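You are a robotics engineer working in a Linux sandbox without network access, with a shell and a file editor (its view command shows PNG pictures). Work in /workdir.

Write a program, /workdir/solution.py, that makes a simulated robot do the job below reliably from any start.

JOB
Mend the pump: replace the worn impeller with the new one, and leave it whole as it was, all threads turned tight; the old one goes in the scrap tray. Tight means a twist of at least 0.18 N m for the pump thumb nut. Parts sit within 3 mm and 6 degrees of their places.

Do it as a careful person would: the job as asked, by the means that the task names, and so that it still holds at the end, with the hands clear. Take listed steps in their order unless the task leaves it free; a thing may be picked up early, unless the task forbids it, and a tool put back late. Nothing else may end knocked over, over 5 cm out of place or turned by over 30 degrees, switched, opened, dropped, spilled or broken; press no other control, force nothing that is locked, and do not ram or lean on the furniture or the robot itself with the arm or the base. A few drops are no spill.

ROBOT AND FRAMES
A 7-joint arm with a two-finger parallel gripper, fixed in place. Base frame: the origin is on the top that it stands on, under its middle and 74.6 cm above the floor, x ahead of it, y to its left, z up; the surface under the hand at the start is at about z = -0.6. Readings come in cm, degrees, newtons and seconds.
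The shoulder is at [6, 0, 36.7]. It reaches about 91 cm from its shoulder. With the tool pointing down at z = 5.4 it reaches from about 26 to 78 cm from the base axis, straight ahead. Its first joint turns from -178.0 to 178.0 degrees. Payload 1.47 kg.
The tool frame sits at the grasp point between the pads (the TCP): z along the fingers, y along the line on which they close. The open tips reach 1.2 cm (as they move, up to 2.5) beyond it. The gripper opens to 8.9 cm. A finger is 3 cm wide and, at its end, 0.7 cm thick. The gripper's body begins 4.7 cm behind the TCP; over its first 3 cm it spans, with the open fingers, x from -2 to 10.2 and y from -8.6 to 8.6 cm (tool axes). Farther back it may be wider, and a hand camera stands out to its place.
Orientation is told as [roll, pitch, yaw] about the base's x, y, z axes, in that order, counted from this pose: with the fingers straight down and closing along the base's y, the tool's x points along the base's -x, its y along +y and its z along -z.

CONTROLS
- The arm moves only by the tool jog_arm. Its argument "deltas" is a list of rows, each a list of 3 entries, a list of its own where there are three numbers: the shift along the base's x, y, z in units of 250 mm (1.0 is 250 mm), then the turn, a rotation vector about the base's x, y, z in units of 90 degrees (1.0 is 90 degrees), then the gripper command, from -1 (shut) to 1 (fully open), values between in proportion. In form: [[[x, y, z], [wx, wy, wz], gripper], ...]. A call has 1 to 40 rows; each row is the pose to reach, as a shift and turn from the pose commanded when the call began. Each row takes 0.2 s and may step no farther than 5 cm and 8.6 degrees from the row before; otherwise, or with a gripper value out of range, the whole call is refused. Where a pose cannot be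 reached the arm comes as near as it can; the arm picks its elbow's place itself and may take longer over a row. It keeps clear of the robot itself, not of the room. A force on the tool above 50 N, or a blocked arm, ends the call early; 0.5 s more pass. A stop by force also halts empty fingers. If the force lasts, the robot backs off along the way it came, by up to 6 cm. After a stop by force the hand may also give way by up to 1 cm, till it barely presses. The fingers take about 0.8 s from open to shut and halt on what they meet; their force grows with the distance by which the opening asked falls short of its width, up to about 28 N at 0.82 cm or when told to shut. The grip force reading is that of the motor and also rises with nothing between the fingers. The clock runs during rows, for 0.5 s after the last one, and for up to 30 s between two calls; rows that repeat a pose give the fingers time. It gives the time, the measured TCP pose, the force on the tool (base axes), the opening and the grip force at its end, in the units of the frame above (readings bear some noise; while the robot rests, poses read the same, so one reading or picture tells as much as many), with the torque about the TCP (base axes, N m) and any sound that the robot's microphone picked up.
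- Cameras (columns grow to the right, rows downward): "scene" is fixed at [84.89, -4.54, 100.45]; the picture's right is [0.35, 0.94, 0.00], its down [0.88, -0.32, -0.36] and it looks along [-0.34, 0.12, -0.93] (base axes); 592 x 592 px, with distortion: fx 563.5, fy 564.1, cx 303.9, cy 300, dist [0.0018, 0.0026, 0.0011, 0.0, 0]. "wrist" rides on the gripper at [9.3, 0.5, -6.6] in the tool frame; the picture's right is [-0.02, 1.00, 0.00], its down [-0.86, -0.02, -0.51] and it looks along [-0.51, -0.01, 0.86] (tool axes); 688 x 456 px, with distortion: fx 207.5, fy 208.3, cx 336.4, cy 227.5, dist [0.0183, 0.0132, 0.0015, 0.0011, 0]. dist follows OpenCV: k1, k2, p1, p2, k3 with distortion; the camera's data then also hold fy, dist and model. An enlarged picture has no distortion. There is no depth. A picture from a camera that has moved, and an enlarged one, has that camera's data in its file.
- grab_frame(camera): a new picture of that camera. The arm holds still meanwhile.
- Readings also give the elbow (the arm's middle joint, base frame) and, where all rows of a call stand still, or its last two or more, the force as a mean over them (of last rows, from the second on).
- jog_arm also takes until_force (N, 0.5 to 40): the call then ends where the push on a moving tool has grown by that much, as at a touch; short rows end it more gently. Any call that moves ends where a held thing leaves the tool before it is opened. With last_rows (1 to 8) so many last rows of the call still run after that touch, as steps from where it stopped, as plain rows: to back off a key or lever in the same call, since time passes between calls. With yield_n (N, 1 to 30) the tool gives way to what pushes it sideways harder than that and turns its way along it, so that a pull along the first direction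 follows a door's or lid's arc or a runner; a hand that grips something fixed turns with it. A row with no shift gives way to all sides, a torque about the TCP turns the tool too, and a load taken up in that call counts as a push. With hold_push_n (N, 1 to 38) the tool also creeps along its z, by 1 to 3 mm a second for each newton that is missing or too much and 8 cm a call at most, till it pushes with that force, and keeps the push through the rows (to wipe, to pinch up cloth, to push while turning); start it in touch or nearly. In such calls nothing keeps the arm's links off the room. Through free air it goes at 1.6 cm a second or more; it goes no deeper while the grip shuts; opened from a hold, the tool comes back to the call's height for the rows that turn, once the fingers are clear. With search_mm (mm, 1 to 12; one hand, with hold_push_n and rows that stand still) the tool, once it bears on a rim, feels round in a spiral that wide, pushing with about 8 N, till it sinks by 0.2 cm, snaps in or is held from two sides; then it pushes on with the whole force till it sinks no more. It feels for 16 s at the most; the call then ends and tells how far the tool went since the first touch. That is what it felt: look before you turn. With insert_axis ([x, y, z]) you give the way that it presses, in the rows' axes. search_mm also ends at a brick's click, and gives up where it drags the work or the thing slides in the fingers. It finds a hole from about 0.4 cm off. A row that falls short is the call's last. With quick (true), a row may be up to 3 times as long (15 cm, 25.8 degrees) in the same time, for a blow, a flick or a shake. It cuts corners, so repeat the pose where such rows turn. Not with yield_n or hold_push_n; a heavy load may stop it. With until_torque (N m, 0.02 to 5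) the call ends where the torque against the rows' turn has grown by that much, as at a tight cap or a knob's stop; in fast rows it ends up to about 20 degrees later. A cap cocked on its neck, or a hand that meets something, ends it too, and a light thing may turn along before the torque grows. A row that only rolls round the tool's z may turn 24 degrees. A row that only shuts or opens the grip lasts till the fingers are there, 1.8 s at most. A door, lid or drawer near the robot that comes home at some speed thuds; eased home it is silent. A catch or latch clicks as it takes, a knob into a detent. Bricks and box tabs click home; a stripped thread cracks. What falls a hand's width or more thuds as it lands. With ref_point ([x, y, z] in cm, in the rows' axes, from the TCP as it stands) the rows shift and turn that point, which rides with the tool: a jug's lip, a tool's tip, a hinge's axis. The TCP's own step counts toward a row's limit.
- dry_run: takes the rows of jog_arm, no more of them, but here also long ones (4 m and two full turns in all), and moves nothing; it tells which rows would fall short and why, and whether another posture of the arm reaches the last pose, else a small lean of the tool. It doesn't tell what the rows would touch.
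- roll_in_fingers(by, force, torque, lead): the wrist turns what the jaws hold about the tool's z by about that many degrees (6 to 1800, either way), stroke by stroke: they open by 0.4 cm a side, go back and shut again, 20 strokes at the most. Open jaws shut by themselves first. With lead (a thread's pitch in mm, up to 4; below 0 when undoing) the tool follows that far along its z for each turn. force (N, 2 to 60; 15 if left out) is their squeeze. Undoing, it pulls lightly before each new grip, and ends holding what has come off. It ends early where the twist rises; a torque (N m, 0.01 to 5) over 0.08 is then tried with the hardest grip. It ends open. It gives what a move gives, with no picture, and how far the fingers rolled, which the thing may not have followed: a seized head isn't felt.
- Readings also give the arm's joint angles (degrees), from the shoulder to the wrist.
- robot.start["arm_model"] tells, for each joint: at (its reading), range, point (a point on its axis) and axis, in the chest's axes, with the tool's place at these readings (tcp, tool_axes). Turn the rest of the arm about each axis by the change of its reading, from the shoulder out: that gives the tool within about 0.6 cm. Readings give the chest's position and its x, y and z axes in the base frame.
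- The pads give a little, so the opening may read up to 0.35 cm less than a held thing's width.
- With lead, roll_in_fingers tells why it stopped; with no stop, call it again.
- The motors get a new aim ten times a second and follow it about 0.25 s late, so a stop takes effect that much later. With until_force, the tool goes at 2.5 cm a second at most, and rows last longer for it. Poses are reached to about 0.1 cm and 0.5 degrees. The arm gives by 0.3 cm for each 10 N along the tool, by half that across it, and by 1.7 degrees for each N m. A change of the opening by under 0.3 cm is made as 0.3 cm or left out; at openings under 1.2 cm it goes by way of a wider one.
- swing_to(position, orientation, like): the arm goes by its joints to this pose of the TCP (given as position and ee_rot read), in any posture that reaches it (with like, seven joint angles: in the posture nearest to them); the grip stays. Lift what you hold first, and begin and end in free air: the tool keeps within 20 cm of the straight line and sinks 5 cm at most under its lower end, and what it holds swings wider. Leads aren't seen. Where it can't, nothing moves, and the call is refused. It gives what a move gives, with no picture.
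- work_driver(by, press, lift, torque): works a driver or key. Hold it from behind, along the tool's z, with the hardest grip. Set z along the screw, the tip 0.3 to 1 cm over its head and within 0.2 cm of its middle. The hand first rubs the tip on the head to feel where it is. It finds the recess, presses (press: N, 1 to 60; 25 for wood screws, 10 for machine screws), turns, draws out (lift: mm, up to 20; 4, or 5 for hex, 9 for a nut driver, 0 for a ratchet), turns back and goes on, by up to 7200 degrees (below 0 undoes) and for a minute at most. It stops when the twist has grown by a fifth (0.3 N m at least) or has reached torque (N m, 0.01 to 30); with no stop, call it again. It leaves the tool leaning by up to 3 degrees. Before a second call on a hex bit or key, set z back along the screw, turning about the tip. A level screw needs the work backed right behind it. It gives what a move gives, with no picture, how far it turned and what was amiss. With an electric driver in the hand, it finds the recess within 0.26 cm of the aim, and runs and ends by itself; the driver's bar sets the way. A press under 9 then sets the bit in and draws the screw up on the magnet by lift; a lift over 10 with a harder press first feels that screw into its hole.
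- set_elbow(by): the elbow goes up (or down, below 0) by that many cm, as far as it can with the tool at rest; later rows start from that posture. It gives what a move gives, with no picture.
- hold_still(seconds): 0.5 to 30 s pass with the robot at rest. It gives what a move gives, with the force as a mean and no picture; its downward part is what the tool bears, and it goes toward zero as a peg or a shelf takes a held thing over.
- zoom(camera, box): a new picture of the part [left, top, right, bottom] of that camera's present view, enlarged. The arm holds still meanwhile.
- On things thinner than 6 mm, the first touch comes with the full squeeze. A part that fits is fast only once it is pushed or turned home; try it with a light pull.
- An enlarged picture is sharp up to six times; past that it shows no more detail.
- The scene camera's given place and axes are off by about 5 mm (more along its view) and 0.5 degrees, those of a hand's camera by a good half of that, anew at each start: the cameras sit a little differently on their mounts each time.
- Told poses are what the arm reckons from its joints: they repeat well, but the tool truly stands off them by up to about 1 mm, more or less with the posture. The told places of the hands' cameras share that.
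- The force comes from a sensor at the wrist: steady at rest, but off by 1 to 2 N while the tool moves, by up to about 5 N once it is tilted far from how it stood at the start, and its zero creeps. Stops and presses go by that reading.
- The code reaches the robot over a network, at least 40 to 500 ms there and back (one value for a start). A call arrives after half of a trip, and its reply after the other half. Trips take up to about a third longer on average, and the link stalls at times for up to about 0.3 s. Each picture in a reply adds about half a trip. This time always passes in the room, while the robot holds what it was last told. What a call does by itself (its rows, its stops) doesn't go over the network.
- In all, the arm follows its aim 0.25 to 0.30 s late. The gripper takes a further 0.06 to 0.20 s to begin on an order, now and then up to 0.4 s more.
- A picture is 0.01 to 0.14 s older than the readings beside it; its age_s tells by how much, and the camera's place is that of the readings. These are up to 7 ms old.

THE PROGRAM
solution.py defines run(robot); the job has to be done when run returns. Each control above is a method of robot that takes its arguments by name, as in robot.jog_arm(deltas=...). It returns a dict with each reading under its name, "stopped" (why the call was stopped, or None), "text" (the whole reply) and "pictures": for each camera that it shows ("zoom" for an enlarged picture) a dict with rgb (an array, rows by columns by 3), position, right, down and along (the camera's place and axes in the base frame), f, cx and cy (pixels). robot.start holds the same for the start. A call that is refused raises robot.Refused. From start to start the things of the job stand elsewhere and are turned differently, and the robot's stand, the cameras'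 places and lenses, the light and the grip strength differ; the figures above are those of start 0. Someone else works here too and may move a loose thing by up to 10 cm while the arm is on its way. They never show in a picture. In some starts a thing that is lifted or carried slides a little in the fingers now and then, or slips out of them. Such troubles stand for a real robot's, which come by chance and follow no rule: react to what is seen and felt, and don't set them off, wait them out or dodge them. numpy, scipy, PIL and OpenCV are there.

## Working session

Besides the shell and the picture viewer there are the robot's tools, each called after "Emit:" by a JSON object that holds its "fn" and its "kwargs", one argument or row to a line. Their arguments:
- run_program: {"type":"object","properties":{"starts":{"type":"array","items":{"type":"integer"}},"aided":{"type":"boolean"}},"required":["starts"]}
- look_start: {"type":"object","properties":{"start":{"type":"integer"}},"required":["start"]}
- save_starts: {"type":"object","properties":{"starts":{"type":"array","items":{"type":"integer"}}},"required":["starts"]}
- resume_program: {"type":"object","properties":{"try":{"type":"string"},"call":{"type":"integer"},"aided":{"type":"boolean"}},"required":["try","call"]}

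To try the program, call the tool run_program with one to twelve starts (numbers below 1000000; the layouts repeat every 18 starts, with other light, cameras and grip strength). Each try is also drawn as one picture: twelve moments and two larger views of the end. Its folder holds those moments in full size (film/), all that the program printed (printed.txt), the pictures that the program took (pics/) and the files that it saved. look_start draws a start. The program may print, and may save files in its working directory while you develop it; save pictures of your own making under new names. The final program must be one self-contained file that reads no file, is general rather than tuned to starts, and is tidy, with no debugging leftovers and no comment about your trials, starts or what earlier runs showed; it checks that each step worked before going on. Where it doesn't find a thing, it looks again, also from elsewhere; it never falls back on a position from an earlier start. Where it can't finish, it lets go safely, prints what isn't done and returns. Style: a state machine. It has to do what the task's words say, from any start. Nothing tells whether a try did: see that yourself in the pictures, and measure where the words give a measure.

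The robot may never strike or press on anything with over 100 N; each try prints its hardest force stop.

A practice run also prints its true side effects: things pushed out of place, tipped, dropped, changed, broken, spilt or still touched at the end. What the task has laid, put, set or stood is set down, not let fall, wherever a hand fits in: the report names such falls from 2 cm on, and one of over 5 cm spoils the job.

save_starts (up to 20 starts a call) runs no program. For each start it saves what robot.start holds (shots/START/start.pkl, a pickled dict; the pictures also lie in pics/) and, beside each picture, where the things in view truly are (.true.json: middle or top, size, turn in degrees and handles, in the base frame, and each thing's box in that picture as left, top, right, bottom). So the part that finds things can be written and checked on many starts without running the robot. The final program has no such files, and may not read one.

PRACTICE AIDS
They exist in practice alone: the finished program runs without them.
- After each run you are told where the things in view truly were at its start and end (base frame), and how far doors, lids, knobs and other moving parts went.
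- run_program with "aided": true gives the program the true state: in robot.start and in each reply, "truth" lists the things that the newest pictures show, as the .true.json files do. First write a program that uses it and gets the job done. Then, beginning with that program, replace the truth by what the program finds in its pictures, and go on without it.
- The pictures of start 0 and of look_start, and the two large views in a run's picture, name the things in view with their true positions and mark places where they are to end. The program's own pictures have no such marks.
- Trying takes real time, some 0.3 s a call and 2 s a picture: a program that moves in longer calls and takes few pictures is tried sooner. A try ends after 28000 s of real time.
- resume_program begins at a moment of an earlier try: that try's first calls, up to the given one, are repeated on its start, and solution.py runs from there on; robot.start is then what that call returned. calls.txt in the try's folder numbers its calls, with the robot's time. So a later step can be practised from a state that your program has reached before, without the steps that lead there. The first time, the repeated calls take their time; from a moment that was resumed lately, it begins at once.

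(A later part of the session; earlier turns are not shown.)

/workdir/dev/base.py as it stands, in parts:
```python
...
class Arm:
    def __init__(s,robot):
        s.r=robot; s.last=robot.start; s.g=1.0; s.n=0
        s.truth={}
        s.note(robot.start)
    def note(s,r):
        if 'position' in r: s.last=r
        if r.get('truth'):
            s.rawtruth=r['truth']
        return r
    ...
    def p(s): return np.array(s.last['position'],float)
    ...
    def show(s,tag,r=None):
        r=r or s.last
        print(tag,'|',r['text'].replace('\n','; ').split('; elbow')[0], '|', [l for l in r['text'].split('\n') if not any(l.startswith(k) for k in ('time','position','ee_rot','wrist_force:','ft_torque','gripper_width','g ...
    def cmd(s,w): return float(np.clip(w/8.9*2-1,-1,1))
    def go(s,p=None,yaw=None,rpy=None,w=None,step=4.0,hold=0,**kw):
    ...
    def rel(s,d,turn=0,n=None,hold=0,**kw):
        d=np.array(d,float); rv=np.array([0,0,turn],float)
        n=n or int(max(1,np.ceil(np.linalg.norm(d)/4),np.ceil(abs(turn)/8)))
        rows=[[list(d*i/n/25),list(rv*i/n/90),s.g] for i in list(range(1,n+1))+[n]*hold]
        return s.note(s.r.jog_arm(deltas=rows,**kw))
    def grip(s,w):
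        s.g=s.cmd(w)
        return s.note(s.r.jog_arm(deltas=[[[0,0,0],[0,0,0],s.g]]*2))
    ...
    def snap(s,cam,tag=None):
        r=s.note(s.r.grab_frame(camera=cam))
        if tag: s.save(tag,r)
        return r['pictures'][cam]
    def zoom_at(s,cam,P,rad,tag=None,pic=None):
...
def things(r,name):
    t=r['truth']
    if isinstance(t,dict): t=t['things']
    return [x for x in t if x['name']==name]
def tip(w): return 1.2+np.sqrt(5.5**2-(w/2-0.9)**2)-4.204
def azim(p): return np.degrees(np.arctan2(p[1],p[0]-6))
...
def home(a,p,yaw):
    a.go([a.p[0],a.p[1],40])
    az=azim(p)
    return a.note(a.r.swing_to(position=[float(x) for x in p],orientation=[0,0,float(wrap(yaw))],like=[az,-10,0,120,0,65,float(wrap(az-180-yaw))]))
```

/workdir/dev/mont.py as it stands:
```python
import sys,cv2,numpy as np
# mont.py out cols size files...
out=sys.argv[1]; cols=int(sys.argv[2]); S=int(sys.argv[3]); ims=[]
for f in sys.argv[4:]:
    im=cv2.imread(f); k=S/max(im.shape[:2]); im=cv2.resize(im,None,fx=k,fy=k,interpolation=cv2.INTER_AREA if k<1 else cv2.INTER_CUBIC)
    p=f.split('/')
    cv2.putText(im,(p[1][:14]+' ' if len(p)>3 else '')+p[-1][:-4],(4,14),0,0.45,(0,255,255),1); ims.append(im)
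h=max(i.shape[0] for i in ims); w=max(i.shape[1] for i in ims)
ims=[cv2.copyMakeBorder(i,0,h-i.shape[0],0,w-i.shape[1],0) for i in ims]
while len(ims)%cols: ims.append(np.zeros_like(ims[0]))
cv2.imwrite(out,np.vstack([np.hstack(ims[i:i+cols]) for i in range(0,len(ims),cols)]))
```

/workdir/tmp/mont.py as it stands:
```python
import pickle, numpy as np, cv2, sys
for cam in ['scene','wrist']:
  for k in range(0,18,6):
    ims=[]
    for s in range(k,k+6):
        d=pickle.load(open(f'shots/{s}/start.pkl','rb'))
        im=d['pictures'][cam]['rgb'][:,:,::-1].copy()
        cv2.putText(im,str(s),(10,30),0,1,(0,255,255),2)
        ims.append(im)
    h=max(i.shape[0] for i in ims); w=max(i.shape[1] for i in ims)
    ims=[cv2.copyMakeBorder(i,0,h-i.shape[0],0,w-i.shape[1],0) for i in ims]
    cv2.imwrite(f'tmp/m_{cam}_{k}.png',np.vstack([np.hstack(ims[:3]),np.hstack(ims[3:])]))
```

Emit:
{"fn": "run_program", "kwargs": {
  "starts": [12],
  "aided": true
}}

```text
start 12: the program ran to its end; ended at 149 s after 29 calls; force stops 0; side effects: none; picture: runs/003_start12/film.png
truly, at the start (base frame, cm): drain pump middle [44.8, 4.5, 4.4], turned 32.0 degrees; new impeller middle [20.4, 7.8, 1.0], turned -123.0 degrees; lint strainer middle [45.2, 3.8, 9.6], turned 32.0 degrees; pump cover middle [45.2, 3.8, 11.6], turned 32.0 degrees; pump thumb nut middle [39.3, 0.1, 9.9], turned 32.0 degrees; pump thumb nut middle [51.1, 7.4, 9.9], turned 32.0 degrees; drainer scrap top [69.5, 8.9, -0.5], turned -36.0 degrees; spare part board middle [20.9, 10.9, -0.5], turned -20.0 degrees
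truly, at the end (base frame, cm): drain pump middle [44.8, 4.4, 4.4], turned 32.0 degrees; new impeller middle [20.4, 7.8, 1.0], turned -123.0 degrees; lint strainer middle [45.2, 3.8, 9.6], turned 32.0 degrees; pump cover middle [45.2, 3.8, 11.6], turned 32.0 degrees; pump thumb nut middle [39.3, 0.1, 10.3], turned 30.0 degrees; pump thumb nut middle [51.0, 7.4, 9.9], turned 32.0 degrees; drainer scrap top [69.5, 8.9, -0.5], turned -36.0 degrees; spare part board middle [20.9, 10.9, -0.5], turned -20.0 degrees; scrap tray middle [69.5, 8.9, 0.6], turned -36.0 degrees
 the arm reaches the last pose)
240 20 every row is in reach
above | time: 7.3; position: [39.22, 0.15, 16.79]; ee_rot: [0.2, 0.0, -148.1]; wrist_force: [0.3, 0.8, -0.2]; ft_torque: [-0.13, 0.06, 0.01]; gripper_width: 4.0; grip_force: 0.1; joint angles: [5.3, -8.4, -5.2, 156.5, -1.8, 31.8, -30.2] | ["joints allow a turn about the tool's z of: [210.0, -150.0]"]
down | time: 9.8; position: [39.35, 0.09, 11.95]; ee_rot: [-0.2, -0.1, -148.1]; wrist_force: [0.0, 0.0, 0.2]; ft_torque: [-0.01, 0.02, -0.01]; gripper_width: 4.0; grip_force: 0.1; joint angles: [5.5, 1.9, -5.3, 156.9, 0.8, 21.3, -32.5] | ["joints allow a turn about the tool's z of: [210.0, -140.0]"]
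roll | time: 46.8; position: [39.32, 0.05, 12.14]; ee_rot: [-0.4, 0.1, -148.1]; wrist_force: [0.4, 0.2, 0.3]; mean force: [0.18, 0.06, 0.21]; ft_torque: [-0.05, 0.07, 0.0]; gripper_width: 4.16; grip_force: 0.0; joint angles: [2.7, 1.4, -2.6, 157.0, 1.3, 21.6, -33.0] | ['mean force: [0.18, 0.06, 0.21]', 'fingers rolled: -360.0', 'strokes: 4']
[{'name': 'pump thumb nut', 'centre': [39.3, 0.1, 10.0], 'size': [2.8, 2.8, 1.8], 'yaw': 32.0, 'tilt': 0, 'foot_top_z': [9.1, 10.9]}, {'name': 'pump thumb nut', 'centre': [51.1, 7.4, 9.9], 'size': [2.8, 2.8, 1.8], 'yaw': 32.0, 'tilt': 0, 'foot_top_z': [9.0, 10.8]}]
roll | time: 83.6; position: [39.35, 0.07, 12.34]; ee_rot: [-0.6, 0.2, -147.9]; wrist_force: [0.3, -0.1, 0.2]; mean force: [0.21, -0.04, 0.13]; ft_torque: [0.01, 0.06, -0.02]; gripper_width: 4.16; grip_force: 0.0; joint angles: [0.7, 1.1, -0.6, 156.9, 1.7, 22.2, -33.7] | ['mean force: [0.21, -0.04, 0.13]', 'fingers rolled: -360.0', 'strokes: 4']
[{'name': 'pump thumb nut', 'centre': [39.3, 0.1, 10.1], 'size': [2.8, 2.8, 1.8], 'yaw': 32.0, 'tilt': 0, 'foot_top_z': [9.2, 11.0]}, {'name': 'pump thumb nut', 'centre': [51.1, 7.4, 9.9], 'size': [2.8, 2.8, 1.8], 'yaw': 32.0, 'tilt': 0, 'foot_top_z': [9.0, 10.8]}]
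roll | time: 149.0; position: [39.3, 0.04, 12.74]; ee_rot: [-0.6, 0.2, -148.2]; wrist_force: [0.1, 0.1, 0.1]; mean force: [0.22, 0.02, 0.04]; ft_torque: [-0.02, 0.03, -0.01]; gripper_width: 4.16; grip_force: 0.1; joint angles: [-0.6, 0.1, 0.5, 157.0, 1.5, 23.0, -33.2] | ['mean force: [0.22, 0.02, 0.04]', 'fingers rolled: -720.0', 'strokes: 6']
[{'name': 'pump thumb nut', 'centre': [39.3, 0.1, 10.3], 'size': [2.8, 2.8, 1.8], 'yaw': 30.0, 'tilt': 0, 'foot_top_z': [9.4, 11.2]}, {'name': 'pump thumb nut', 'centre': [51.0, 7.4, 9.9], 'size': [2.8, 2.8, 1.8], 'yaw': 32.0, 'tilt': 0, 'foot_top_z': [9.0, 10.8]}]
```

```bash
cd /workdir; head -14 runs/003_start12/printed.txt | cut -c1-330; ls runs/003_start12/pics/*.png; python3 dev/mont.py tmp/a.png 2 640 $(ls runs/003_start12/pics/*.png | sed -n '3p;4p;5p;7p')
cat > dev/e3.py <<'E'
def run(robot):
    a=Arm(robot)
    a.snap('wrist')
    r=a.note(robot.roll_in_fingers(by=-1800,force=20,lead=-1)); a.show('roll')
    r=robot.grab_frame(camera='wrist'); print(things(r,'pump thumb nut')[0])
    a.rel([0,0,2.5],until_force=6); a.show('up')
    a.zoom_at('wrist',a.p-[0,0,3],4)
E
cat dev/base.py dev/e3.py > solution.py; tail -3 runs/003_start12/calls.txt
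```

```text
home | time: 5.1; position: [45.24, 3.78, 35.02]; ee_rot: [0.0, 0.0, -148.0]; wrist_force: [0.2, 0.0, 0.0]; ft_torque: [0.0, 0.04, -0.01]; gripper_width: 8.89; grip_force: 0.1; joint angles: [5.0, -15.3, 0.4, 128.9, 0.1, 66.4, -26.6] | []
150 3.5 would fall short: row 2 (row 2: joint 2, 4 at its end (1 is at the shoulder); short by 12.7 cm and 0.0 degrees; another posture of the arm reaches the last pose)
150 10 would fall short: row 2 (row 2: joint 2, 4 at its end (1 is at the shoulder); short by 6.1 cm and 0.0 degrees; another posture of the arm reaches the last pose)
150 20 every row is in reach
180 3.5 would fall short: row 2 (row 2: joint 2, 4 at its end (1 is at the shoulder); short by 12.7 cm and 0.0 degrees; another posture of the arm reaches the last pose)
180 10 would fall short: row 2 (row 2: joint 2, 4 at its end (1 is at the shoulder); short by 6.1 cm and 0.0 degrees; another posture of the arm reaches the last pose)
180 20 every row is in reach
210 3.5 would fall short: row 2 (row 2: joint 2, 4 at its end (1 is at the shoulder); short by 12.7 cm and 0.0 degrees; no clear posture reaches the last pose from here; it does with the tool turned by [13.0, 8.0, 0.0] degrees about the base axes)
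210 10 would fall short: row 2 (row 2: joint 2, 4 at its end (1 is at the shoulder); short by 6.1 cm and 0.0 degrees; another posture of the arm reaches the last pose)
210 20 every row is in reach
240 3.5 would fall short: row 2 (row 2: joint 2, 4 at its end (1 is at the shoulder); short by 12.7 cm and 0.0 degrees; no clear posture reaches the last pose from here; it does with the tool turned by [8.0, 13.0, 0.0] degrees about the base axes)
240 10 would fall short: row 2 (row 2: joint 2, 4 at its end (1 is at the shoulder); short by 6.1 cm and 0.0 degrees; another posture of the arm reaches the last pose)
240 20 every row is in reach
above | time: 7.3; position: [39.22, 0.15, 16.79]; ee_rot: [0.2, 0.0, -148.1]; wrist_force: [0.3, 0.8, -0.2]; ft_torque: [-0.13, 0.06, 0.01]; gripper_width: 4.0; grip_force: 0.1; joint angles: [5.3, -8.4, -5.2, 156.5, -1.8, 31.8, -30.2] | ["joints allow a turn about the tool's z of: [210.0, -150.0]"]
runs/003_start12/pics/000_scene.png
runs/003_start12/pics/000_wrist.png
runs/003_start12/pics/017_wrist.png
runs/003_start12/pics/019_wrist.png
runs/003_start12/pics/020_zoom.png
runs/003_start12/pics/021_scene.png
runs/003_start12/pics/022_zoom.png
runs/003_start12/pics/025_wrist.png
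runs/003_start12/pics/028_wrist.png
runs/003_start12/pics/031_wrist.png
runs/003_start12/pics/032_wrist.png
runs/003_start12/pics/033_zoom.png
27 149.1 s grab_frame
28 149.2 s grab_frame
29 149.2 s zoom
```

View /workdir/tmp/a.png

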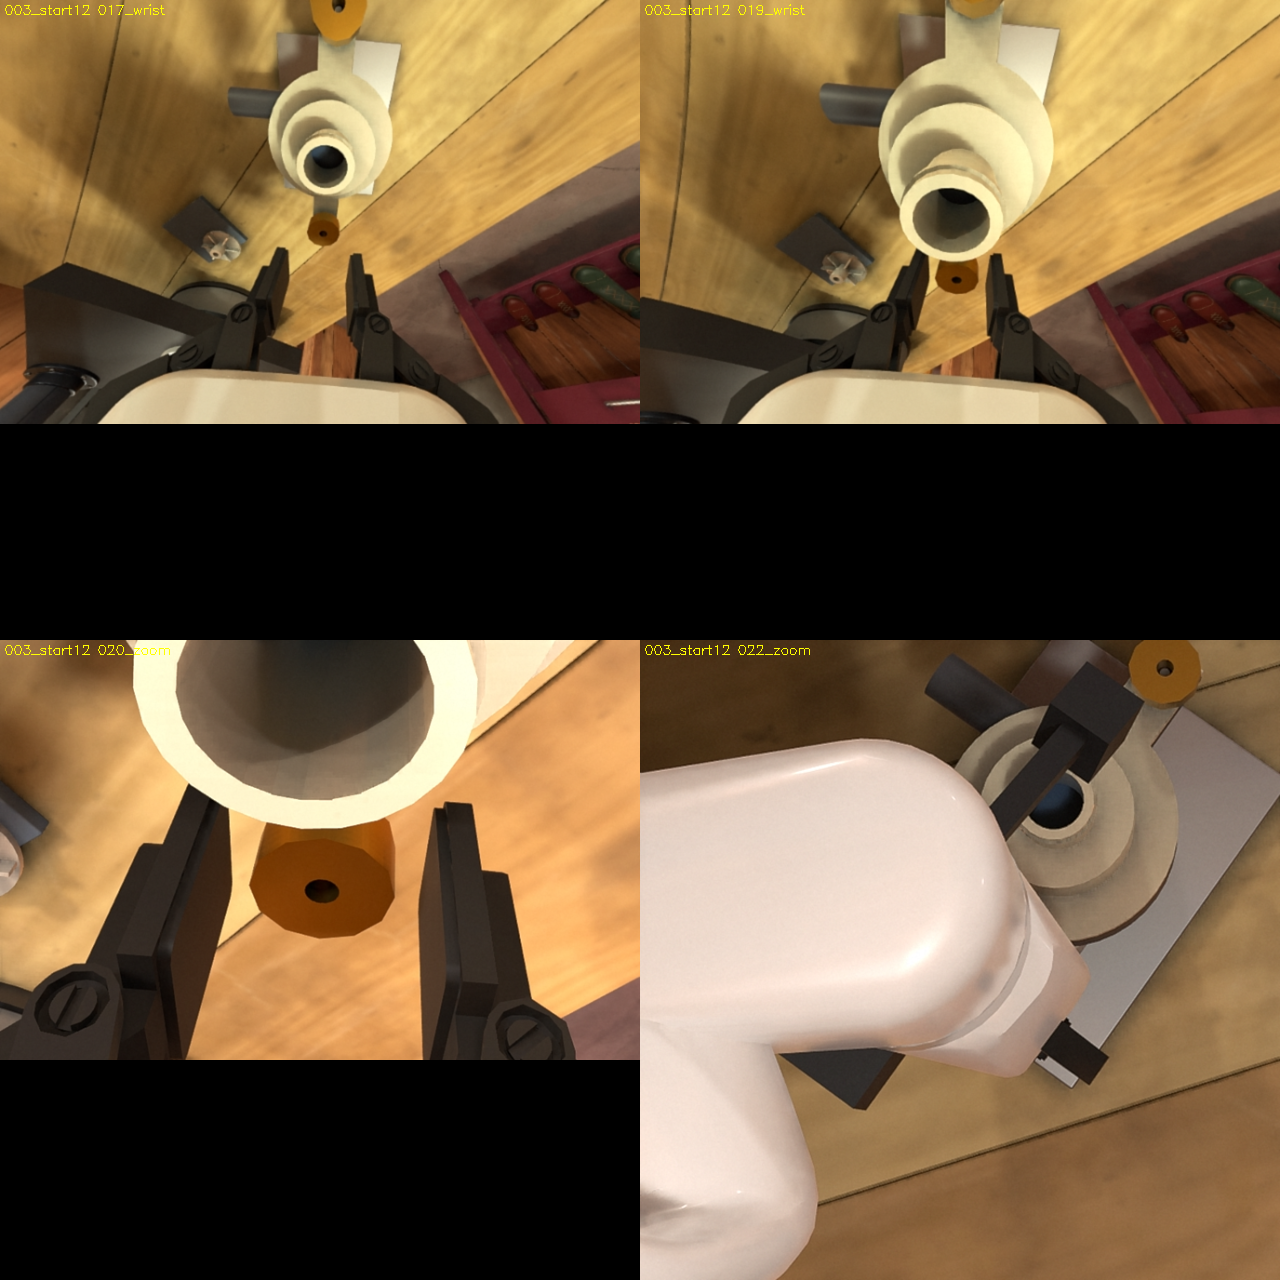

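Emit:
{"fn": "resume_program", "kwargs": {
  "try": "003_start12",
  "call": 27,
  "aided": true
}}

```text
start 12: the program ran to its end; ended at 229 s after 6 calls; force stops 0; side effects: none; picture: runs/004_start12/film.png
truly, at the start (base frame, cm): drain pump middle [44.8, 4.5, 4.4], turned 32.0 degrees; new impeller middle [20.4, 7.8, 1.0], turned -123.0 degrees; lint strainer middle [45.2, 3.8, 9.6], turned 32.0 degrees; pump cover middle [45.2, 3.8, 11.6], turned 32.0 degrees; pump thumb nut middle [39.3, 0.1, 9.9], turned 32.0 degrees; pump thumb nut middle [51.1, 7.4, 9.9], turned 32.0 degrees; drainer scrap top [69.5, 8.9, -0.5], turned -36.0 degrees; spare part board middle [20.9, 10.9, -0.5], turned -20.0 degrees
truly, at the end (base frame, cm): drain pump middle [44.7, 4.4, 4.4], turned 32.0 degrees; new impeller middle [20.4, 7.8, 1.0], turned -123.0 degrees; lint strainer middle [45.1, 3.8, 9.6], turned 32.0 degrees; pump cover middle [45.1, 3.8, 11.6], turned 32.0 degrees; pump thumb nut middle [39.2, 0.1, 10.4], turned -34.0 degrees; pump thumb nut middle [51.0, 7.4, 9.9], turned 32.0 degrees; drainer scrap top [69.5, 8.9, -0.5], turned -36.0 degrees; spare part board middle [20.9, 10.9, -0.5], turned -20.0 degrees; scrap tray middle [69.5, 8.9, 0.6], turned -36.0 degrees
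roll | time: 227.8; position: [39.21, 0.06, 12.92]; ee_rot: [-0.5, -0.3, 140.5]; wrist_force: [0.3, 0.0, 0.1]; mean force: [0.24, -0.2, 0.06]; ft_torque: [-0.01, 0.06, -0.01]; gripper_width: 4.16; grip_force: 0.0; joint angles: [-0.7, -0.5, 0.6, 157.3, 1.5, 23.1, 38.1] | ['mean force: [0.24, -0.2, 0.06]', 'fingers rolled: -689.0', 'strokes: 8', 'stopped: it turns too hard, or the strokes slip, at about 0.56 N m']
{'name': 'pump thumb nut', 'centre': [39.2, 0.1, 10.4], 'size': [2.8, 2.8, 1.8], 'yaw': -34.0, 'tilt': 0, 'foot_top_z': [9.5, 11.3]}
up | time: 229.1; position: [38.93, -0.13, 13.33]; ee_rot: [-0.1, -0.6, 140.2]; wrist_force: [0.4, 0.0, 0.1]; ft_torque: [-0.01, 0.05, -0.01]; gripper_width: 8.89; grip_force: 0.0; joint angles: [-0.8, -1.7, 0.5, 157.4, 1.3, 24.7, 38.3] | ["joints allow a turn about the tool's z of: [130.0, -210.0]", "stopped in row 1: the force on the tool changed by as much as was asked; the commanded pose now lies on the row's line, as far along as the tool got"]
```

```bash
cd /workdir; python3 - <<'E'
s=open('dev/base.py').read()
s=s.replace("s.g=1.0; s.n=0","s.g=(-1.0 if robot.start['grip_force']>5 else s.cmd(robot.start['gripper_width'])); s.n=0")
i=s.index("        print(tag,'|'"); j=s.index("    def cmd")
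s=s[:i]+"""        log(tag,r['time'],'p',r['position'],'r',r['ee_rot'],'F',r.get('mean force',r['wrist_force']),'T',r['ft_torque'],'w',r['gripper_width'],r['grip_force'],[l[:110] for l in r['text'].split('\\n') if not any(l.startswith(k) for k in ('time','position','ee_rot','wrist_force:','ft_torque','gripper_width','grip_force','joint','elbow','chest','mean f'))])
"""+s[j:]
s+='''
def log(*a):
    with open('log.txt','a') as f: print(*a,file=f)
def Z(dz,turn,g): return [[0,0,dz/25],[0,0,turn/90],g]
def tr(robot,name,cam='wrist'):
    return things(robot.grab_frame(camera=cam),name)
'''
open('dev/base.py','w').write(s)
E
cat > dev/e4.py <<'E'
def run(robot):
    a=Arm(robot)
    cov=things(robot.start,'pump cover')[0]
    c=np.array(cov['centre'])
    nuts=things(robot.start,'pump thumb nut')
    z0=things(robot.start,'drain pump')[0]['foot_top_z'][0]
    Y=cov['yaw']+180
    home(a,[c[0],c[1],35],Y); a.show('home')
    for k,n in enumerate(nuts):
        P=np.array(n['centre']); top=n['foot_top_z'][1]
        y0=Y-45+((n['yaw']-(Y-45)+15+15*k)%30-15)
        a.go([P[0],P[1],top+10],yaw=y0,w=3.5); a.show('above')
        a.go([P[0],P[1],top+4],yaw=y0,w=3.5); a.show('above')
        a.go([P[0],P[1],top-1.35+tip(2.7)],yaw=y0,until_force=8); a.show('down')
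        a.zoom_at('wrist',P,4)
        op=a.cmd(3.5)
        for i in range(36):
            rows=[]; z=0; t=0
            if i:
                z=-0.15; t=-90
                rows+=[Z(z,0,-1),Z(z,0,-1),Z(z,0,op)]+[Z(z,-22.5*j,op) for j in (1,2,3,4,4,4)]
            rows+=[Z(z,t,-1)]+[Z(z+0.025*j/4,t+22.5*j,-1) for j in (1,2,3,4)]+[Z(z+0.175,t+90,-1)]*4
            a.g=-1
            r=a.note(robot.jog_arm(deltas=rows)); a.show(f'stroke{i}')
            if i%8==0: log(tr(robot,'pump thumb nut'))
            if r['wrist_force'][2]>-1.5: break
        a.rel([0,0,2],until_force=5); a.show('up')
        a.zoom_at('wrist',P+[0,0,1],4)
        a.rel([0,0,8])
        q=c[:2]+[-10+8*k,-16]
        a.go([q[0],q[1],20],yaw=180)
        a.go([q[0],q[1],z0+5],yaw=180)
        a.zoom_at('wrist',a.p-[0,0,2],4)
        a.rel([0,0,-3],n=15,until_force=3); a.show('touch')
        a.grip(4); a.rel([0,0,18]); log(tr(robot,'pump thumb nut'))
    top=cov['foot_top_z'][1]
    a.go([c[0],c[1],top+8],yaw=Y,w=4.5)
    a.zoom_at('wrist',c,9)
    a.go([c[0],c[1],top-2.0+tip(2.4)],yaw=Y,until_force=8); a.show('cover')
    a.grip(0); a.show('grip')
    a.rel([0,0,5],until_force=15); a.show('lift')
    a.snap('wrist')
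    a.rel([0,0,3])
    q=c[:2]+[-2,18]
    a.go([q[0],q[1],a.p[2]],yaw=180)
    a.go([q[0],q[1],z0+9],yaw=180)
    a.rel([0,0,-3],n=15,until_force=3); a.show('touch')
    a.grip(4); a.rel([0,0,18]); log(tr(robot,'pump cover'))
    a.go([c[0],c[1],20],yaw=Y,w=8.9)
    a.zoom_at('wrist',c-[0,0,2],8)
    a.go([c[0]+3,c[1],15],yaw=Y)
    a.zoom_at('wrist',c-[0,0,2],6)
    log(a.rawtruth)
    a.rel([0,0,3])
E
cat dev/base.py dev/e4.py > solution.py
```

```text
(no output)
```

Emit:
{"fn": "run_program", "kwargs": {
  "starts": [7],
  "aided": true
}}

```text
start 7: the program ran to its end; ended at 98 s after 67 calls; force stops 1, the hardest at 50 N; side effects: none; picture: runs/005_start7/film.png
truly, at the start (base frame, cm): drain pump middle [52.5, 13.7, 4.7], turned -12.0 degrees; new impeller middle [24.7, 14.8, 1.4], turned 117.0 degrees; lint strainer middle [52.3, 12.9, 9.7], turned -12.0 degrees; pump cover middle [52.3, 12.9, 11.7], turned -12.0 degrees; pump thumb nut middle [45.8, 14.3, 10.1], turned -5.0 degrees; pump thumb nut middle [58.9, 11.5, 10.1], turned 27.0 degrees; drainer scrap top [76.4, 20.9, 0.0], turned -3.0 degrees
truly, at the end (base frame, cm): drain pump middle [38.3, -2.5, 4.7], turned 0.0 degrees; new impeller middle [24.7, 14.8, 1.4], turned 117.0 degrees; lint strainer middle [38.3, -3.2, 9.7], turned -7.0 degrees; pump cover middle [38.4, -3.3, 11.7], turned 0.0 degrees; pump thumb nut middle [31.6, -3.2, 10.3], turned -113.0 degrees; pump thumb nut middle [45.0, -3.2, 10.1], turned 39.0 degrees; drainer scrap top [76.4, 20.9, 0.0], turned -3.0 degrees; scrap tray middle [76.4, 20.9, 1.1], turned -3.0 degrees; spare part board middle [24.2, 16.1, 0.0], turned 35.0 degrees; pump leaflet middle [42.4, 54.4, 12.8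], turned 6.0 degrees
```

```bash
cd /workdir; cut -c1-260 runs/005_start7/log.txt | awk 'NR<9 || !/^stroke([0-9]|1[0-9]) /'
```

```text
home 4.1 p [52.3, 12.9, 34.96] r [0.0, -0.1, 168.0] F [-0.3, -0.1, 0.4] T [0.01, -0.04, 0.01] w 8.88 0.0 []
above 6.1 p [45.78, 14.29, 20.99] r [0.1, -0.1, 115.0] F [0.2, 0.0, 0.0] T [0.0, 0.03, 0.0] w 3.43 0.0 []
above 7.1 p [45.87, 14.35, 15.0] r [-0.1, 0.4, 115.2] F [0.3, 0.0, -0.1] T [0.0, 0.02, 0.0] w 3.43 0.1 []
down 8.9 p [45.71, 14.26, 12.19] r [0.0, -0.1, 114.6] F [0.0, -0.2, 0.0] T [0.03, -0.01, 0.0] w 3.43 0.1 []
stroke0 11.8 p [45.78, 14.28, 12.22] r [-0.2, -0.1, -155.3] F [1.34, 0.04, -2.53] T [0.04, 0.0, 0.01] w 2.57 28.0 []
[{'name': 'pump thumb nut', 'centre': [45.8, 14.3, 10.1], 'size': [2.7, 2.7, 1.7], 'yaw': 85.0, 'tilt': 0, 'foot_top_z': [9.3, 11.0]}, {'name': 'pump thumb nut', 'centre': [58.9, 11.5, 10.1], 'size': [2.7, 2.7, 1.7], 'yaw': 27.0, 'tilt': 0, 'foot_top_z': [9.3,
stroke1 16.9 p [45.77, 14.28, 12.18] r [0.0, -0.3, -155.2] F [2.43, 0.72, -4.81] T [0.01, -0.04, -0.01] w 2.57 28.2 []
stroke2 21.9 p [45.79, 14.28, 12.23] r [-0.1, -0.1, -154.8] F [3.52, 1.06, -3.39] T [0.02, -0.02, -0.02] w 2.57 27.9 []
up 42.9 p [45.58, 14.28, 12.33] r [0.1, -0.5, -155.1] F [-4.1, 0.1, 0.0] T [-0.06, 0.09, 0.01] w 2.47 28.0 ['stopped in row 1: the force on the tool changed by as much as was asked; the commanded pose now lies on the ro']
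touch 48.9 p [43.83, -3.21, 18.23] r [0.5, 2.3, 179.8] F [0.0, 0.5, -14.5] T [-0.06, -0.01, -0.01] w 2.45 28.1 ['stops so far: 1, the hardest at 50 N', 'stopped in row 3: the force on the tool changed by as much as was asked; the commanded pose now lies on the
[{'name': 'pump thumb nut', 'centre': [31.6, -3.2, 10.3], 'size': [2.7, 2.7, 1.7], 'yaw': -113.0, 'tilt': 0, 'foot_top_z': [9.4, 11.1]}, {'name': 'pump thumb nut', 'centre': [45.0, -3.2, 10.1], 'size': [2.7, 2.7, 1.7], 'yaw': 39.0, 'tilt': 0, 'foot_top_z': [9.
above 55.4 p [58.97, 11.45, 21.12] r [0.0, -0.1, 131.9] F [-0.2, 0.1, 0.2] T [-0.02, -0.03, 0.0] w 3.48 0.0 ['stops so far: 1, the hardest at 50 N']
above 56.5 p [58.89, 11.52, 14.98] r [0.1, -0.1, 132.0] F [0.1, 0.1, 0.1] T [-0.02, 0.01, 0.0] w 3.48 0.1 ['stops so far: 1, the hardest at 50 N']
down 59.0 p [58.88, 11.46, 12.03] r [0.1, -0.1, 132.0] F [-0.1, 0.3, 0.0] T [-0.05, -0.02, 0.01] w 3.48 0.0 ['stops so far: 1, the hardest at 50 N']
[{'name': 'pump thumb nut', 'centre': [31.6, -3.2, 10.3], 'size': [2.7, 2.7, 1.7], 'yaw': -113.0, 'tilt': 0, 'foot_top_z': [9.4, 11.1]}, {'name': 'pump thumb nut', 'centre': [45.0, -3.2, 10.1], 'size': [2.7, 2.7, 1.7], 'yaw': 39.0, 'tilt': 0, 'foot_top_z': [9.
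up 63.5 p [58.88, 11.48, 14.28] r [0.0, 0.1, -137.8] F [0.1, 0.1, -0.2] T [-0.01, 0.0, 0.01] w 0.0 22.6 ['stops so far: 1, the hardest at 50 N']
touch 70.8 p [50.24, -3.03, 2.8] r [-0.1, -0.1, -179.9] F [0.2, 0.3, 0.6] T [-0.05, 0.05, 0.01] w 0.0 22.9 ['stops so far: 1, the hardest at 50 N', 'stopped in row 11: the force on the tool changed by as much as was asked; the commanded pose now lies on the r'
[{'name': 'pump thumb nut', 'centre': [31.6, -3.2, 10.3], 'size': [2.7, 2.7, 1.7], 'yaw': -113.0, 'tilt': 0, 'foot_top_z': [9.4, 11.1]}, {'name': 'pump thumb nut', 'centre': [45.0, -3.2, 10.1], 'size': [2.7, 2.7, 1.7], 'yaw': 39.0, 'tilt': 0, 'foot_top_z': [9.
cover 79.8 p [52.23, 12.87, 15.18] r [-0.1, -0.1, 168.0] F [0.0, 0.2, 0.3] T [-0.04, -0.01, 0.0] w 4.49 0.1 ['stops so far: 1, the hardest at 50 N']
grip 81.3 p [52.22, 12.86, 15.15] r [-0.1, -0.2, 167.9] F [-0.04, 0.25, 0.22] T [-0.05, -0.01, 0.0] w 0.0 22.5 ['stops so far: 1, the hardest at 50 N']
lift 83.9 p [52.21, 12.82, 20.2] r [-0.1, -0.1, 167.9] F [-0.4, 0.4, 0.2] T [-0.07, -0.07, 0.0] w 0.0 22.7 ['stops so far: 1, the hardest at 50 N']
touch 91.5 p [50.28, 30.96, 5.6] r [0.1, 0.0, 180.0] F [-0.4, 0.3, 0.2] T [-0.06, -0.06, 0.0] w 0.0 22.5 ['stops so far: 1, the hardest at 50 N']
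[{'name': 'pump cover', 'centre': [38.4, -3.3, 11.7], 'size': [15.5, 8.8, 6.0], 'yaw': 0.0, 'tilt': 0, 'foot_top_z': [8.7, 14.7]}]
[{'name': 'drain pump', 'centre': [38.3, -2.5, 4.7], 'size': [15.5, 13.0, 10.3], 'yaw': 0.0, 'tilt': 0, 'foot_top_z': [-0.4, 9.9]}, {'name': 'new impeller', 'centre': [24.7, 14.8, 1.4], 'size': [5.7, 5.7, 2.1], 'yaw': 117.0, 'tilt': 0, 'foot_top_z': [0.3, 2.4]
```

```bash
cd /workdir; cat >> dev/base.py <<'E'
def settle(a,p,yaw,n=3,tag=None):
    for i in range(n):
        a.go(p,yaw=yaw)
        if tag: log(tag,i,np.round(a.p-p,2),a.last['ee_rot'])
        if np.abs(a.p-p).max()<0.025: break
E
cat > dev/e4.py <<'E'
def run(robot):
    a=Arm(robot)
    cov=things(robot.start,'pump cover')[0]
    c=np.array(cov['centre'])
    nuts=things(robot.start,'pump thumb nut')
    z0=things(robot.start,'drain pump')[0]['foot_top_z'][0]
    Y=cov['yaw']+180
    home(a,[c[0],c[1],35],Y); a.show('home')
    for k in range(2):
        n=sorted(tr(robot,'pump thumb nut'),key=lambda t:np.linalg.norm(np.array(t['centre'])-nuts[k]['centre']))[0]
        P=np.array(n['centre']); top=n['foot_top_z'][1]
        y0=azim(P)+180-135
        y0=y0+((n['yaw']-y0+15+15*k)%30-15)
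        a.go([P[0],P[1],top+10],yaw=y0,w=3.5); a.show('above')
        a.go([P[0],P[1],top+4],yaw=y0,w=3.5); a.show('above')
        T=np.array([P[0],P[1],top-1.35+tip(2.7)])
        a.go(T,yaw=y0,until_force=8); a.show('down')
        settle(a,T,y0,5,'settle')
        op=a.cmd(3.5)
        for i in range(12):
            rows=[]; z=0; t=0
            if i:
                z=T[2]+0.075*i-a.p[2]; t=-270
                rows+=[Z(z,0,-1),Z(z,0,-1),Z(z,0,op)]+[Z(z,-22.5*j,op) for j in list(range(1,13))+[12]]
            rows+=[Z(z,t,-1)]+[Z(z+0.075*j/12,t+22.5*j,-1) for j in range(1,13)]
            a.g=-1
            r=a.note(robot.jog_arm(deltas=rows)); a.show(f'stroke{i}')
            if i<5: continue
            r=a.rel([0,0,0.8],n=8,until_force=4); a.show('pull')
            log([(t['centre'],t['yaw'],t['tilt']) for t in tr(robot,'pump thumb nut')])
            if not r['stopped']: break
        else: return
        a.rel([0,0,1]); a.show('up')
        a.zoom_at('wrist',P+[0,0,1],4)
        a.rel([0,0,8])
        q=c[:2]+[-10+8*k,-16]
        a.go([q[0],q[1],20],yaw=180)
        a.go([q[0],q[1],z0+5],yaw=180)
        a.rel([0,0,-3],n=15,until_force=3); a.show('touch')
        a.grip(4); a.rel([0,0,20])
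    top=cov['foot_top_z'][1]
    a.go([c[0],c[1],top+8],yaw=Y,w=4.5)
    a.zoom_at('wrist',c,9)
    cov=things({'truth':a.rawtruth},'pump cover')[0]; c=np.array(cov['centre']); log(cov)
    a.go([c[0],c[1],top-2.0+tip(2.4)],yaw=Y,until_force=8); a.show('cover')
    a.grip(0); a.show('grip')
    r=a.rel([0,0,5],n=20,until_force=8); a.show('lift')
    if r['stopped']: return
    a.snap('wrist')
    a.rel([0,0,3])
    q=c[:2]+[-2,18]
    a.go([q[0],q[1],a.p[2]],yaw=180)
    a.go([q[0],q[1],z0+9],yaw=180)
    a.rel([0,0,-3],n=15,until_force=3); a.show('touch')
    a.grip(4); a.rel([0,0,18]); log(tr(robot,'pump cover'))
    a.go([c[0],c[1],20],yaw=Y,w=8.9)
    a.zoom_at('wrist',c-[0,0,2],8)
    a.go([c[0]+3,c[1],15],yaw=Y)
    a.zoom_at('wrist',c-[0,0,2],6)
    for t in a.rawtruth: log(t)
    a.rel([0,0,3])
E
cat dev/base.py dev/e4.py > solution.py
```

```text
(no output)
```

Emit:
{"fn": "run_program", "kwargs": {
  "starts": [7,2],
  "aided": true
}}

```text
start 7: the program ran to its end; ended at 183 s after 81 calls; force stops 0; side effects: none; picture: runs/006_start7/film.png
truly, at the start (base frame, cm): drain pump middle [52.5, 13.7, 4.7], turned -12.0 degrees; new impeller middle [24.7, 14.8, 1.4], turned 117.0 degrees; lint strainer middle [52.3, 12.9, 9.7], turned -12.0 degrees; pump cover middle [52.3, 12.9, 11.7], turned -12.0 degrees; pump thumb nut middle [45.8, 14.3, 10.1], turned -5.0 degrees; pump thumb nut middle [58.9, 11.5, 10.1], turned 27.0 degrees; drainer scrap top [76.4, 20.9, 0.0], turned -3.0 degrees
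truly, at the end (base frame, cm): drain pump middle [52.5, 13.7, 4.7], turned -12.0 degrees; new impeller middle [24.7, 14.8, 1.4], turned 117.0 degrees; lint strainer middle [52.3, 12.9, 9.7], turned -12.0 degrees; pump cover middle [50.4, 31.0, 2.6], turned 0.0 degrees; shaft cap middle [52.3, 12.9, 9.8], turned -12.0 degrees; pump thumb nut middle [42.4, -3.2, 0.4], turned -67.0 degrees; pump thumb nut middle [50.4, -3.0, 0.4], turned -46.0 degrees; worn impeller middle [52.3, 12.9, 7.8], turned -12.0 degrees; drainer scrap top [76.4, 20.9, 0.0], turned -3.0 degrees; scrap tray middle [76.4, 20.9, 1.1], turned -3.0 degrees; spare part board middle [24.2, 16.1, 0.0], turned 35.0 degrees; pump leaflet middle [42.4, 54.4, 12.8], turned 6.0 degrees

start 2: the program ran to its end; ended at 198 s after 84 calls; force stops 0; side effects: none; picture: runs/006_start2/film.png
truly, at the start (base frame, cm): drain pump middle [43.6, 19.5, 5.0], turned 13.0 degrees; new impeller middle [23.2, 16.3, 1.6], turned 52.0 degrees; lint strainer middle [43.8, 18.8, 10.0], turned 13.0 degrees; pump cover middle [43.8, 18.8, 12.0], turned 13.0 degrees; pump thumb nut middle [37.2, 17.2, 10.4], turned -89.0 degrees; pump thumb nut middle [50.4, 20.3, 10.3], turned 13.0 degrees; drainer scrap top [69.7, 20.2, 0.2], turned 3.0 degrees; spare part board middle [23.4, 20.2, 0.2], turned -7.0 degrees
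truly, at the end (base frame, cm): drain pump middle [43.6, 19.6, 5.0], turned 13.0 degrees; new impeller middle [23.2, 16.3, 1.6], turned 52.0 degrees; lint strainer middle [43.8, 18.8, 10.0], turned 13.0 degrees; pump cover middle [41.8, 36.8, 2.8], turned 0.0 degrees; shaft cap middle [43.8, 18.8, 10.1], turned 13.0 degrees; pump thumb nut middle [33.9, 2.8, 0.7], turned -157.0 degrees; pump thumb nut middle [41.9, 2.8, 0.7], turned -141.0 degrees; worn impeller middle [43.8, 18.8, 8.1], turned 13.0 degrees; drainer scrap top [69.7, 20.2, 0.2], turned 3.0 degrees; scrap tray middle [69.7, 20.2, 1.3], turned 3.0 degrees; spare part board middle [23.4, 20.2, 0.2], turned -7.0 degrees; pump leaflet middle [42.8, 56.0, 13.1], turned -1.0 degrees
```

```bash
cd /workdir; ls -l --time-style=full-iso runs; sed 's/the force on the tool changed.*/F/' runs/006_start7/log.txt | cut -c1-200
```

```text
total 24
drwxr-xr-x 4 agent agent 4096 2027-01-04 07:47:04.241996719 +0000 002_start12
drwxr-xr-x 4 agent agent 4096 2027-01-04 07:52:47.786011209 +0000 003_start12
drwxr-xr-x 4 agent agent 4096 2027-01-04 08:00:29.066030665 +0000 004_start12
drwxr-xr-x 4 agent agent 4096 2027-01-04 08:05:00.086042096 +0000 005_start7
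drwxr-xr-x 4 agent agent 4096 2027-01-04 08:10:52.610056965 +0000 006_start2
drwxr-xr-x 4 agent agent 4096 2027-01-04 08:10:43.050056562 +0000 006_start7
home 4.1 p [52.3, 12.9, 34.96] r [0.0, -0.1, 168.0] F [-0.3, -0.1, 0.4] T [0.01, -0.04, 0.01] w 8.88 0.0 []
above 7.8 p [45.78, 14.35, 21.01] r [0.2, 0.3, 55.1] F [0.3, 0.1, 0.0] T [-0.02, 0.03, 0.01] w 3.43 0.2 []
above 8.8 p [45.87, 14.3, 15.07] r [-0.1, -0.1, 55.1] F [0.0, 0.0, 0.1] T [0.0, 0.0, 0.0] w 3.43 0.1 []
down 10.6 p [45.76, 14.29, 12.07] r [-0.1, -0.1, 54.6] F [0.3, -0.1, 0.2] T [0.01, 0.04, 0.01] w 3.43 0.0 []
settle 0 [-0.04  0.   -0.05] [-0.1, -0.1, 55.1]
settle 1 [ 0.01 -0.09  0.05] [-0.1, -0.1, 55.1]
settle 2 [0.04 0.04 0.05] [0.2, 0.4, 55.1]
settle 3 [0.01 0.03 0.05] [-0.1, -0.1, 55.1]
settle 4 [-0.07  0.02 -0.09] [-0.1, -0.1, 55.1]
stroke0 18.2 p [45.79, 14.29, 12.11] r [0.2, -0.1, -34.9] F [0.3, 0.2, 0.1] T [-0.04, -0.03, -0.02] w 2.47 27.5 []
stroke1 25.4 p [45.73, 14.32, 12.3] r [0.1, -0.3, -35.0] F [-0.8, 0.9, 0.1] T [-0.04, -0.01, 0.02] w 2.47 27.8 []
stroke2 32.9 p [45.74, 14.31, 12.35] r [0.3, 0.0, -35.0] F [-0.4, -0.1, 0.3] T [-0.03, -0.01, 0.01] w 2.47 27.8 []
stroke3 40.2 p [45.79, 14.31, 12.43] r [0.3, -0.1, -34.9] F [-0.1, -0.5, 0.3] T [-0.02, -0.03, 0.0] w 2.47 28.2 []
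stroke4 47.5 p [45.74, 14.34, 12.49] r [0.2, -0.2, -35.1] F [-0.8, 2.6, 0.6] T [-0.06, 0.01, 0.03] w 2.47 27.7 []
stroke5 54.8 p [45.73, 14.29, 12.56] r [0.2, -0.3, -34.9] F [0.1, -0.3, 0.0] T [-0.04, 0.04, -0.02] w 2.47 27.7 []
pull 55.8 p [45.73, 14.29, 12.56] r [0.2, -0.3, -35.0] F [0.3, 0.0, -0.1] T [-0.02, 0.03, 0.02] w 2.47 27.4 ['stopped in row 2: F
[([45.8, 14.3, 10.5], 168.0, 0), ([58.9, 11.5, 10.1], 27.0, 0)]
stroke6 63.4 p [45.74, 14.29, 12.69] r [0.1, -0.2, -35.2] F [0.0, 0.2, 0.0] T [-0.01, -0.01, 0.0] w 2.47 27.5 []
pull 65.6 p [45.79, 14.26, 13.48] r [0.2, -0.2, -35.3] F [0.0, 0.1, -0.7] T [-0.03, 0.0, 0.01] w 2.47 27.7 []
[([45.8, 14.3, 11.5], 78.0, 0), ([58.9, 11.5, 10.1], 27.0, 0)]
up 66.6 p [45.76, 14.29, 14.38] r [0.1, -0.1, -35.2] F [-0.1, 0.1, -0.2] T [-0.01, -0.01, -0.01] w 2.47 27.9 []
touch 76.4 p [42.37, -3.17, 2.84] r [0.4, 0.2, 179.9] F [-0.4, 0.3, 0.5] T [-0.06, -0.03, 0.0] w 2.47 28.0 ['stopped in row 11: F
above 83.0 p [58.97, 11.45, 20.96] r [0.0, 0.3, 72.2] F [-0.1, 0.2, 0.2] T [-0.04, -0.02, 0.01] w 3.53 0.0 []
above 84.2 p [58.82, 11.48, 14.98] r [-0.2, 0.2, 71.8] F [0.0, 0.1, 0.3] T [-0.02, 0.0, 0.0] w 3.53 0.0 []
down 85.9 p [58.86, 11.46, 12.2] r [0.1, -0.2, 71.8] F [-0.3, 0.4, 0.0] T [-0.07, -0.04, 0.0] w 3.53 0.1 []
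settle 0 [ 0.08  0.   -0.04] [0.1, -0.3, 72.3]
settle 1 [-0.06  0.11 -0.03] [-0.3, 0.1, 71.8]
settle 2 [-0.02 -0.05  0.06] [0.5, 0.0, 72.3]
settle 3 [ 0.08  0.03 -0.06] [-0.3, 0.2, 71.8]
settle 4 [-0.04 -0.05  0.03] [0.1, -0.3, 72.3]
stroke0 93.4 p [58.91, 11.43, 12.22] r [0.2, -0.3, -17.6] F [0.8, -2.1, 0.7] T [-0.05, -0.03, -0.03] w 2.69 27.7 []
stroke1 100.8 p [58.92, 11.44, 12.24] r [0.0, -0.5, -17.5] F [1.3, -2.4, -0.6] T [-0.04, -0.03, -0.03] w 2.69 28.2 []
stroke2 108.1 p [58.91, 11.45, 12.36] r [0.0, -0.3, -17.8] F [1.5, -0.6, 0.2] T [-0.13, -0.12, -0.02] w 2.69 27.7 []
stroke3 116.3 p [58.91, 11.45, 12.41] r [0.0, -0.2, -17.9] F [2.0, 0.4, -2.4] T [-0.08, -0.07, 0.03] w 2.69 28.1 []
stroke4 123.7 p [58.9, 11.43, 12.61] r [-0.1, -0.3, -17.8] F [1.5, -0.1, 0.3] T [-0.1, -0.03, -0.03] w 2.69 27.5 []
stroke5 131.8 p [58.89, 11.43, 12.63] r [0.1, -0.2, -18.0] F [-1.2, 0.3, 2.8] T [-0.09, -0.03, 0.01] w 2.69 27.7 []
pull 133.3 p [58.89, 11.43, 12.63] r [0.1, -0.2, -18.0] F [0.0, 0.7, 0.2] T [-0.09, -0.03, 0.02] w 2.69 28.1 ['stopped in row 5: F
[([42.4, -3.2, 0.4], -67.0, 0), ([58.9, 11.5, 10.6], -154.0, 0)]
stroke6 140.8 p [58.85, 11.46, 12.65] r [0.1, 0.0, -17.6] F [0.1, 0.5, 0.2] T [-0.1, -0.02, -0.01] w 2.69 27.6 []
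pull 143.0 p [58.84, 11.46, 13.46] r [0.1, 0.0, -17.7] F [0.0, 0.9, -0.1] T [-0.14, 0.0, 0.0] w 2.69 27.4 []
[([42.4, -3.2, 0.4], -67.0, 0), ([58.8, 11.5, 11.4], 117.0, 0)]
up 143.9 p [58.88, 11.51, 14.42] r [0.1, 0.0, -17.7] F [-0.1, 0.6, -0.3] T [-0.09, -0.01, -0.02] w 2.69 28.1 []
touch 154.4 p [50.34, -3.09, 2.45] r [0.1, 0.0, 179.5] F [-0.1, 0.9, 0.5] T [-0.11, -0.02, 0.0] w 2.69 28.5 ['stopped in row 13: F
{'name': 'pump cover', 'centre': [52.3, 12.9, 11.7], 'size': [15.5, 8.8, 6.0], 'yaw': -12.0, 'tilt': 0, 'foot_top_z': [8.7, 14.7]}
cover 162.7 p [52.27, 12.87, 15.19] r [-0.2, -0.3, 168.1] F [-0.5, 0.9, 0.4] T [-0.14, -0.06, -0.01] w 4.49 0.1 []
grip 164.1 p [52.27, 12.88, 15.2] r [-0.2, -0.2, 168.1] F [-0.44, 0.86, 0.44] T [-0.12, -0.05, -0.01] w 2.76 28.2 []
lift 168.7 p [52.29, 12.89, 20.18] r [-0.3, -0.2, 168.1] F [-0.2, 0.4, -0.3] T [-0.06, -0.04, -0.01] w 2.76 28.3 []
touch 176.0 p [50.32, 30.94, 6.13] r [-0.1, 0.1, -179.7] F [-0.5, 0.6, 0.9] T [-0.09, -0.03, -0.01] w 2.76 27.7 ['stopped in row 15: F
[{'name': 'pump cover', 'centre': [50.4, 31.0, 2.6], 'size': [15.5, 8.8, 6.0], 'yaw': 0.0, 'tilt': 0, 'foot_top_z': [-0.4, 5.6]}]
{'name': 'drain pump', 'centre': [52.5, 13.7, 4.7], 'size': [15.5, 13.0, 10.3], 'yaw': -12.0, 'tilt': 0, 'foot_top_z': [-0.4, 9.9]}
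{'name': 'new impeller', 'centre': [24.7, 14.8, 1.4], 'size': [5.7, 5.7, 2.1], 'yaw': 117.0, 'tilt': 0, 'foot_top_z': [0.3, 2.4]}
{'name': 'lint strainer', 'centre': [52.3, 12.9, 9.7], 'size': [7.6, 7.6, 3.1], 'yaw': -12.0, 'tilt': 0, 'foot_top_z': [8.2, 11.3]}
{'name': 'pump cover', 'centre': [50.4, 31.0, 2.6], 'size': [15.5, 8.8, 6.0], 'yaw': 0.0, 'tilt': 0, 'foot_top_z': [-0.4, 5.6]}
{'name': 'shaft cap', 'centre': [52.3, 12.9, 9.8], 'size': [1.9, 1.9, 1.6], 'yaw': -12.0, 'tilt': 0, 'foot_top_z': [8.9, 10.6]}
{'name': 'pump thumb nut', 'centre': [42.4, -3.2, 0.4], 'size': [2.7, 2.7, 1.7], 'yaw': -67.0, 'tilt': 0, 'foot_top_z': [-0.4, 1.3]}
{'name': 'pump thumb nut', 'centre': [50.4, -3.0, 0.4], 'size': [2.7, 2.7, 1.7], 'yaw': -46.0, 'tilt': 0, 'foot_top_z': [-0.4, 1.3]}
{'name': 'worn impeller', 'centre': [52.3, 12.9, 7.8], 'size': [5.7, 5.7, 2.1], 'yaw': -12.0, 'tilt': 0, 'foot_top_z': [6.8, 8.9]}
{'name': 'drainer scrap', 'top': [76.4, 20.9, 0.0], 'size': [13.4, 10.4], 'yaw': -3.0}
{'name': 'scrap tray', 'centre': [76.4, 20.9, 1.1], 'size': [14.0, 11.0, 3.0], 'yaw': -3.0, 'tilt': 0, 'foot_top_z': [-0.4, 2.6]}
{'name': 'spare part board', 'centre': [24.2, 16.1, 0.0], 'size': [9.5, 9.5, 0.7], 'yaw': 35.0, 'tilt': 0, 'foot_top_z': [-0.4, 0.3]}
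{'name': 'pump leaflet', 'centre': [42.4, 54.4, 12.8], 'size': [42.0, 19.3, 26.5], 'yaw': 6.0, 'tilt': 0, 'foot_top_z': [-0.4, 26.1]}
```

```bash
cd /workdir; python3 dev/mont.py tmp/a.png 2 688 $(ls runs/006_start7/pics/*zoom.png | sed -n '1p;4p;5p') $(ls runs/006_start7/pics/*wrist.png | tail -4 | head -1); tail -3 runs/006_start7/calls.txt
```

```text
79 181.7 s grab_frame
80 181.8 s zoom
81 182.6 s jog_arm
```

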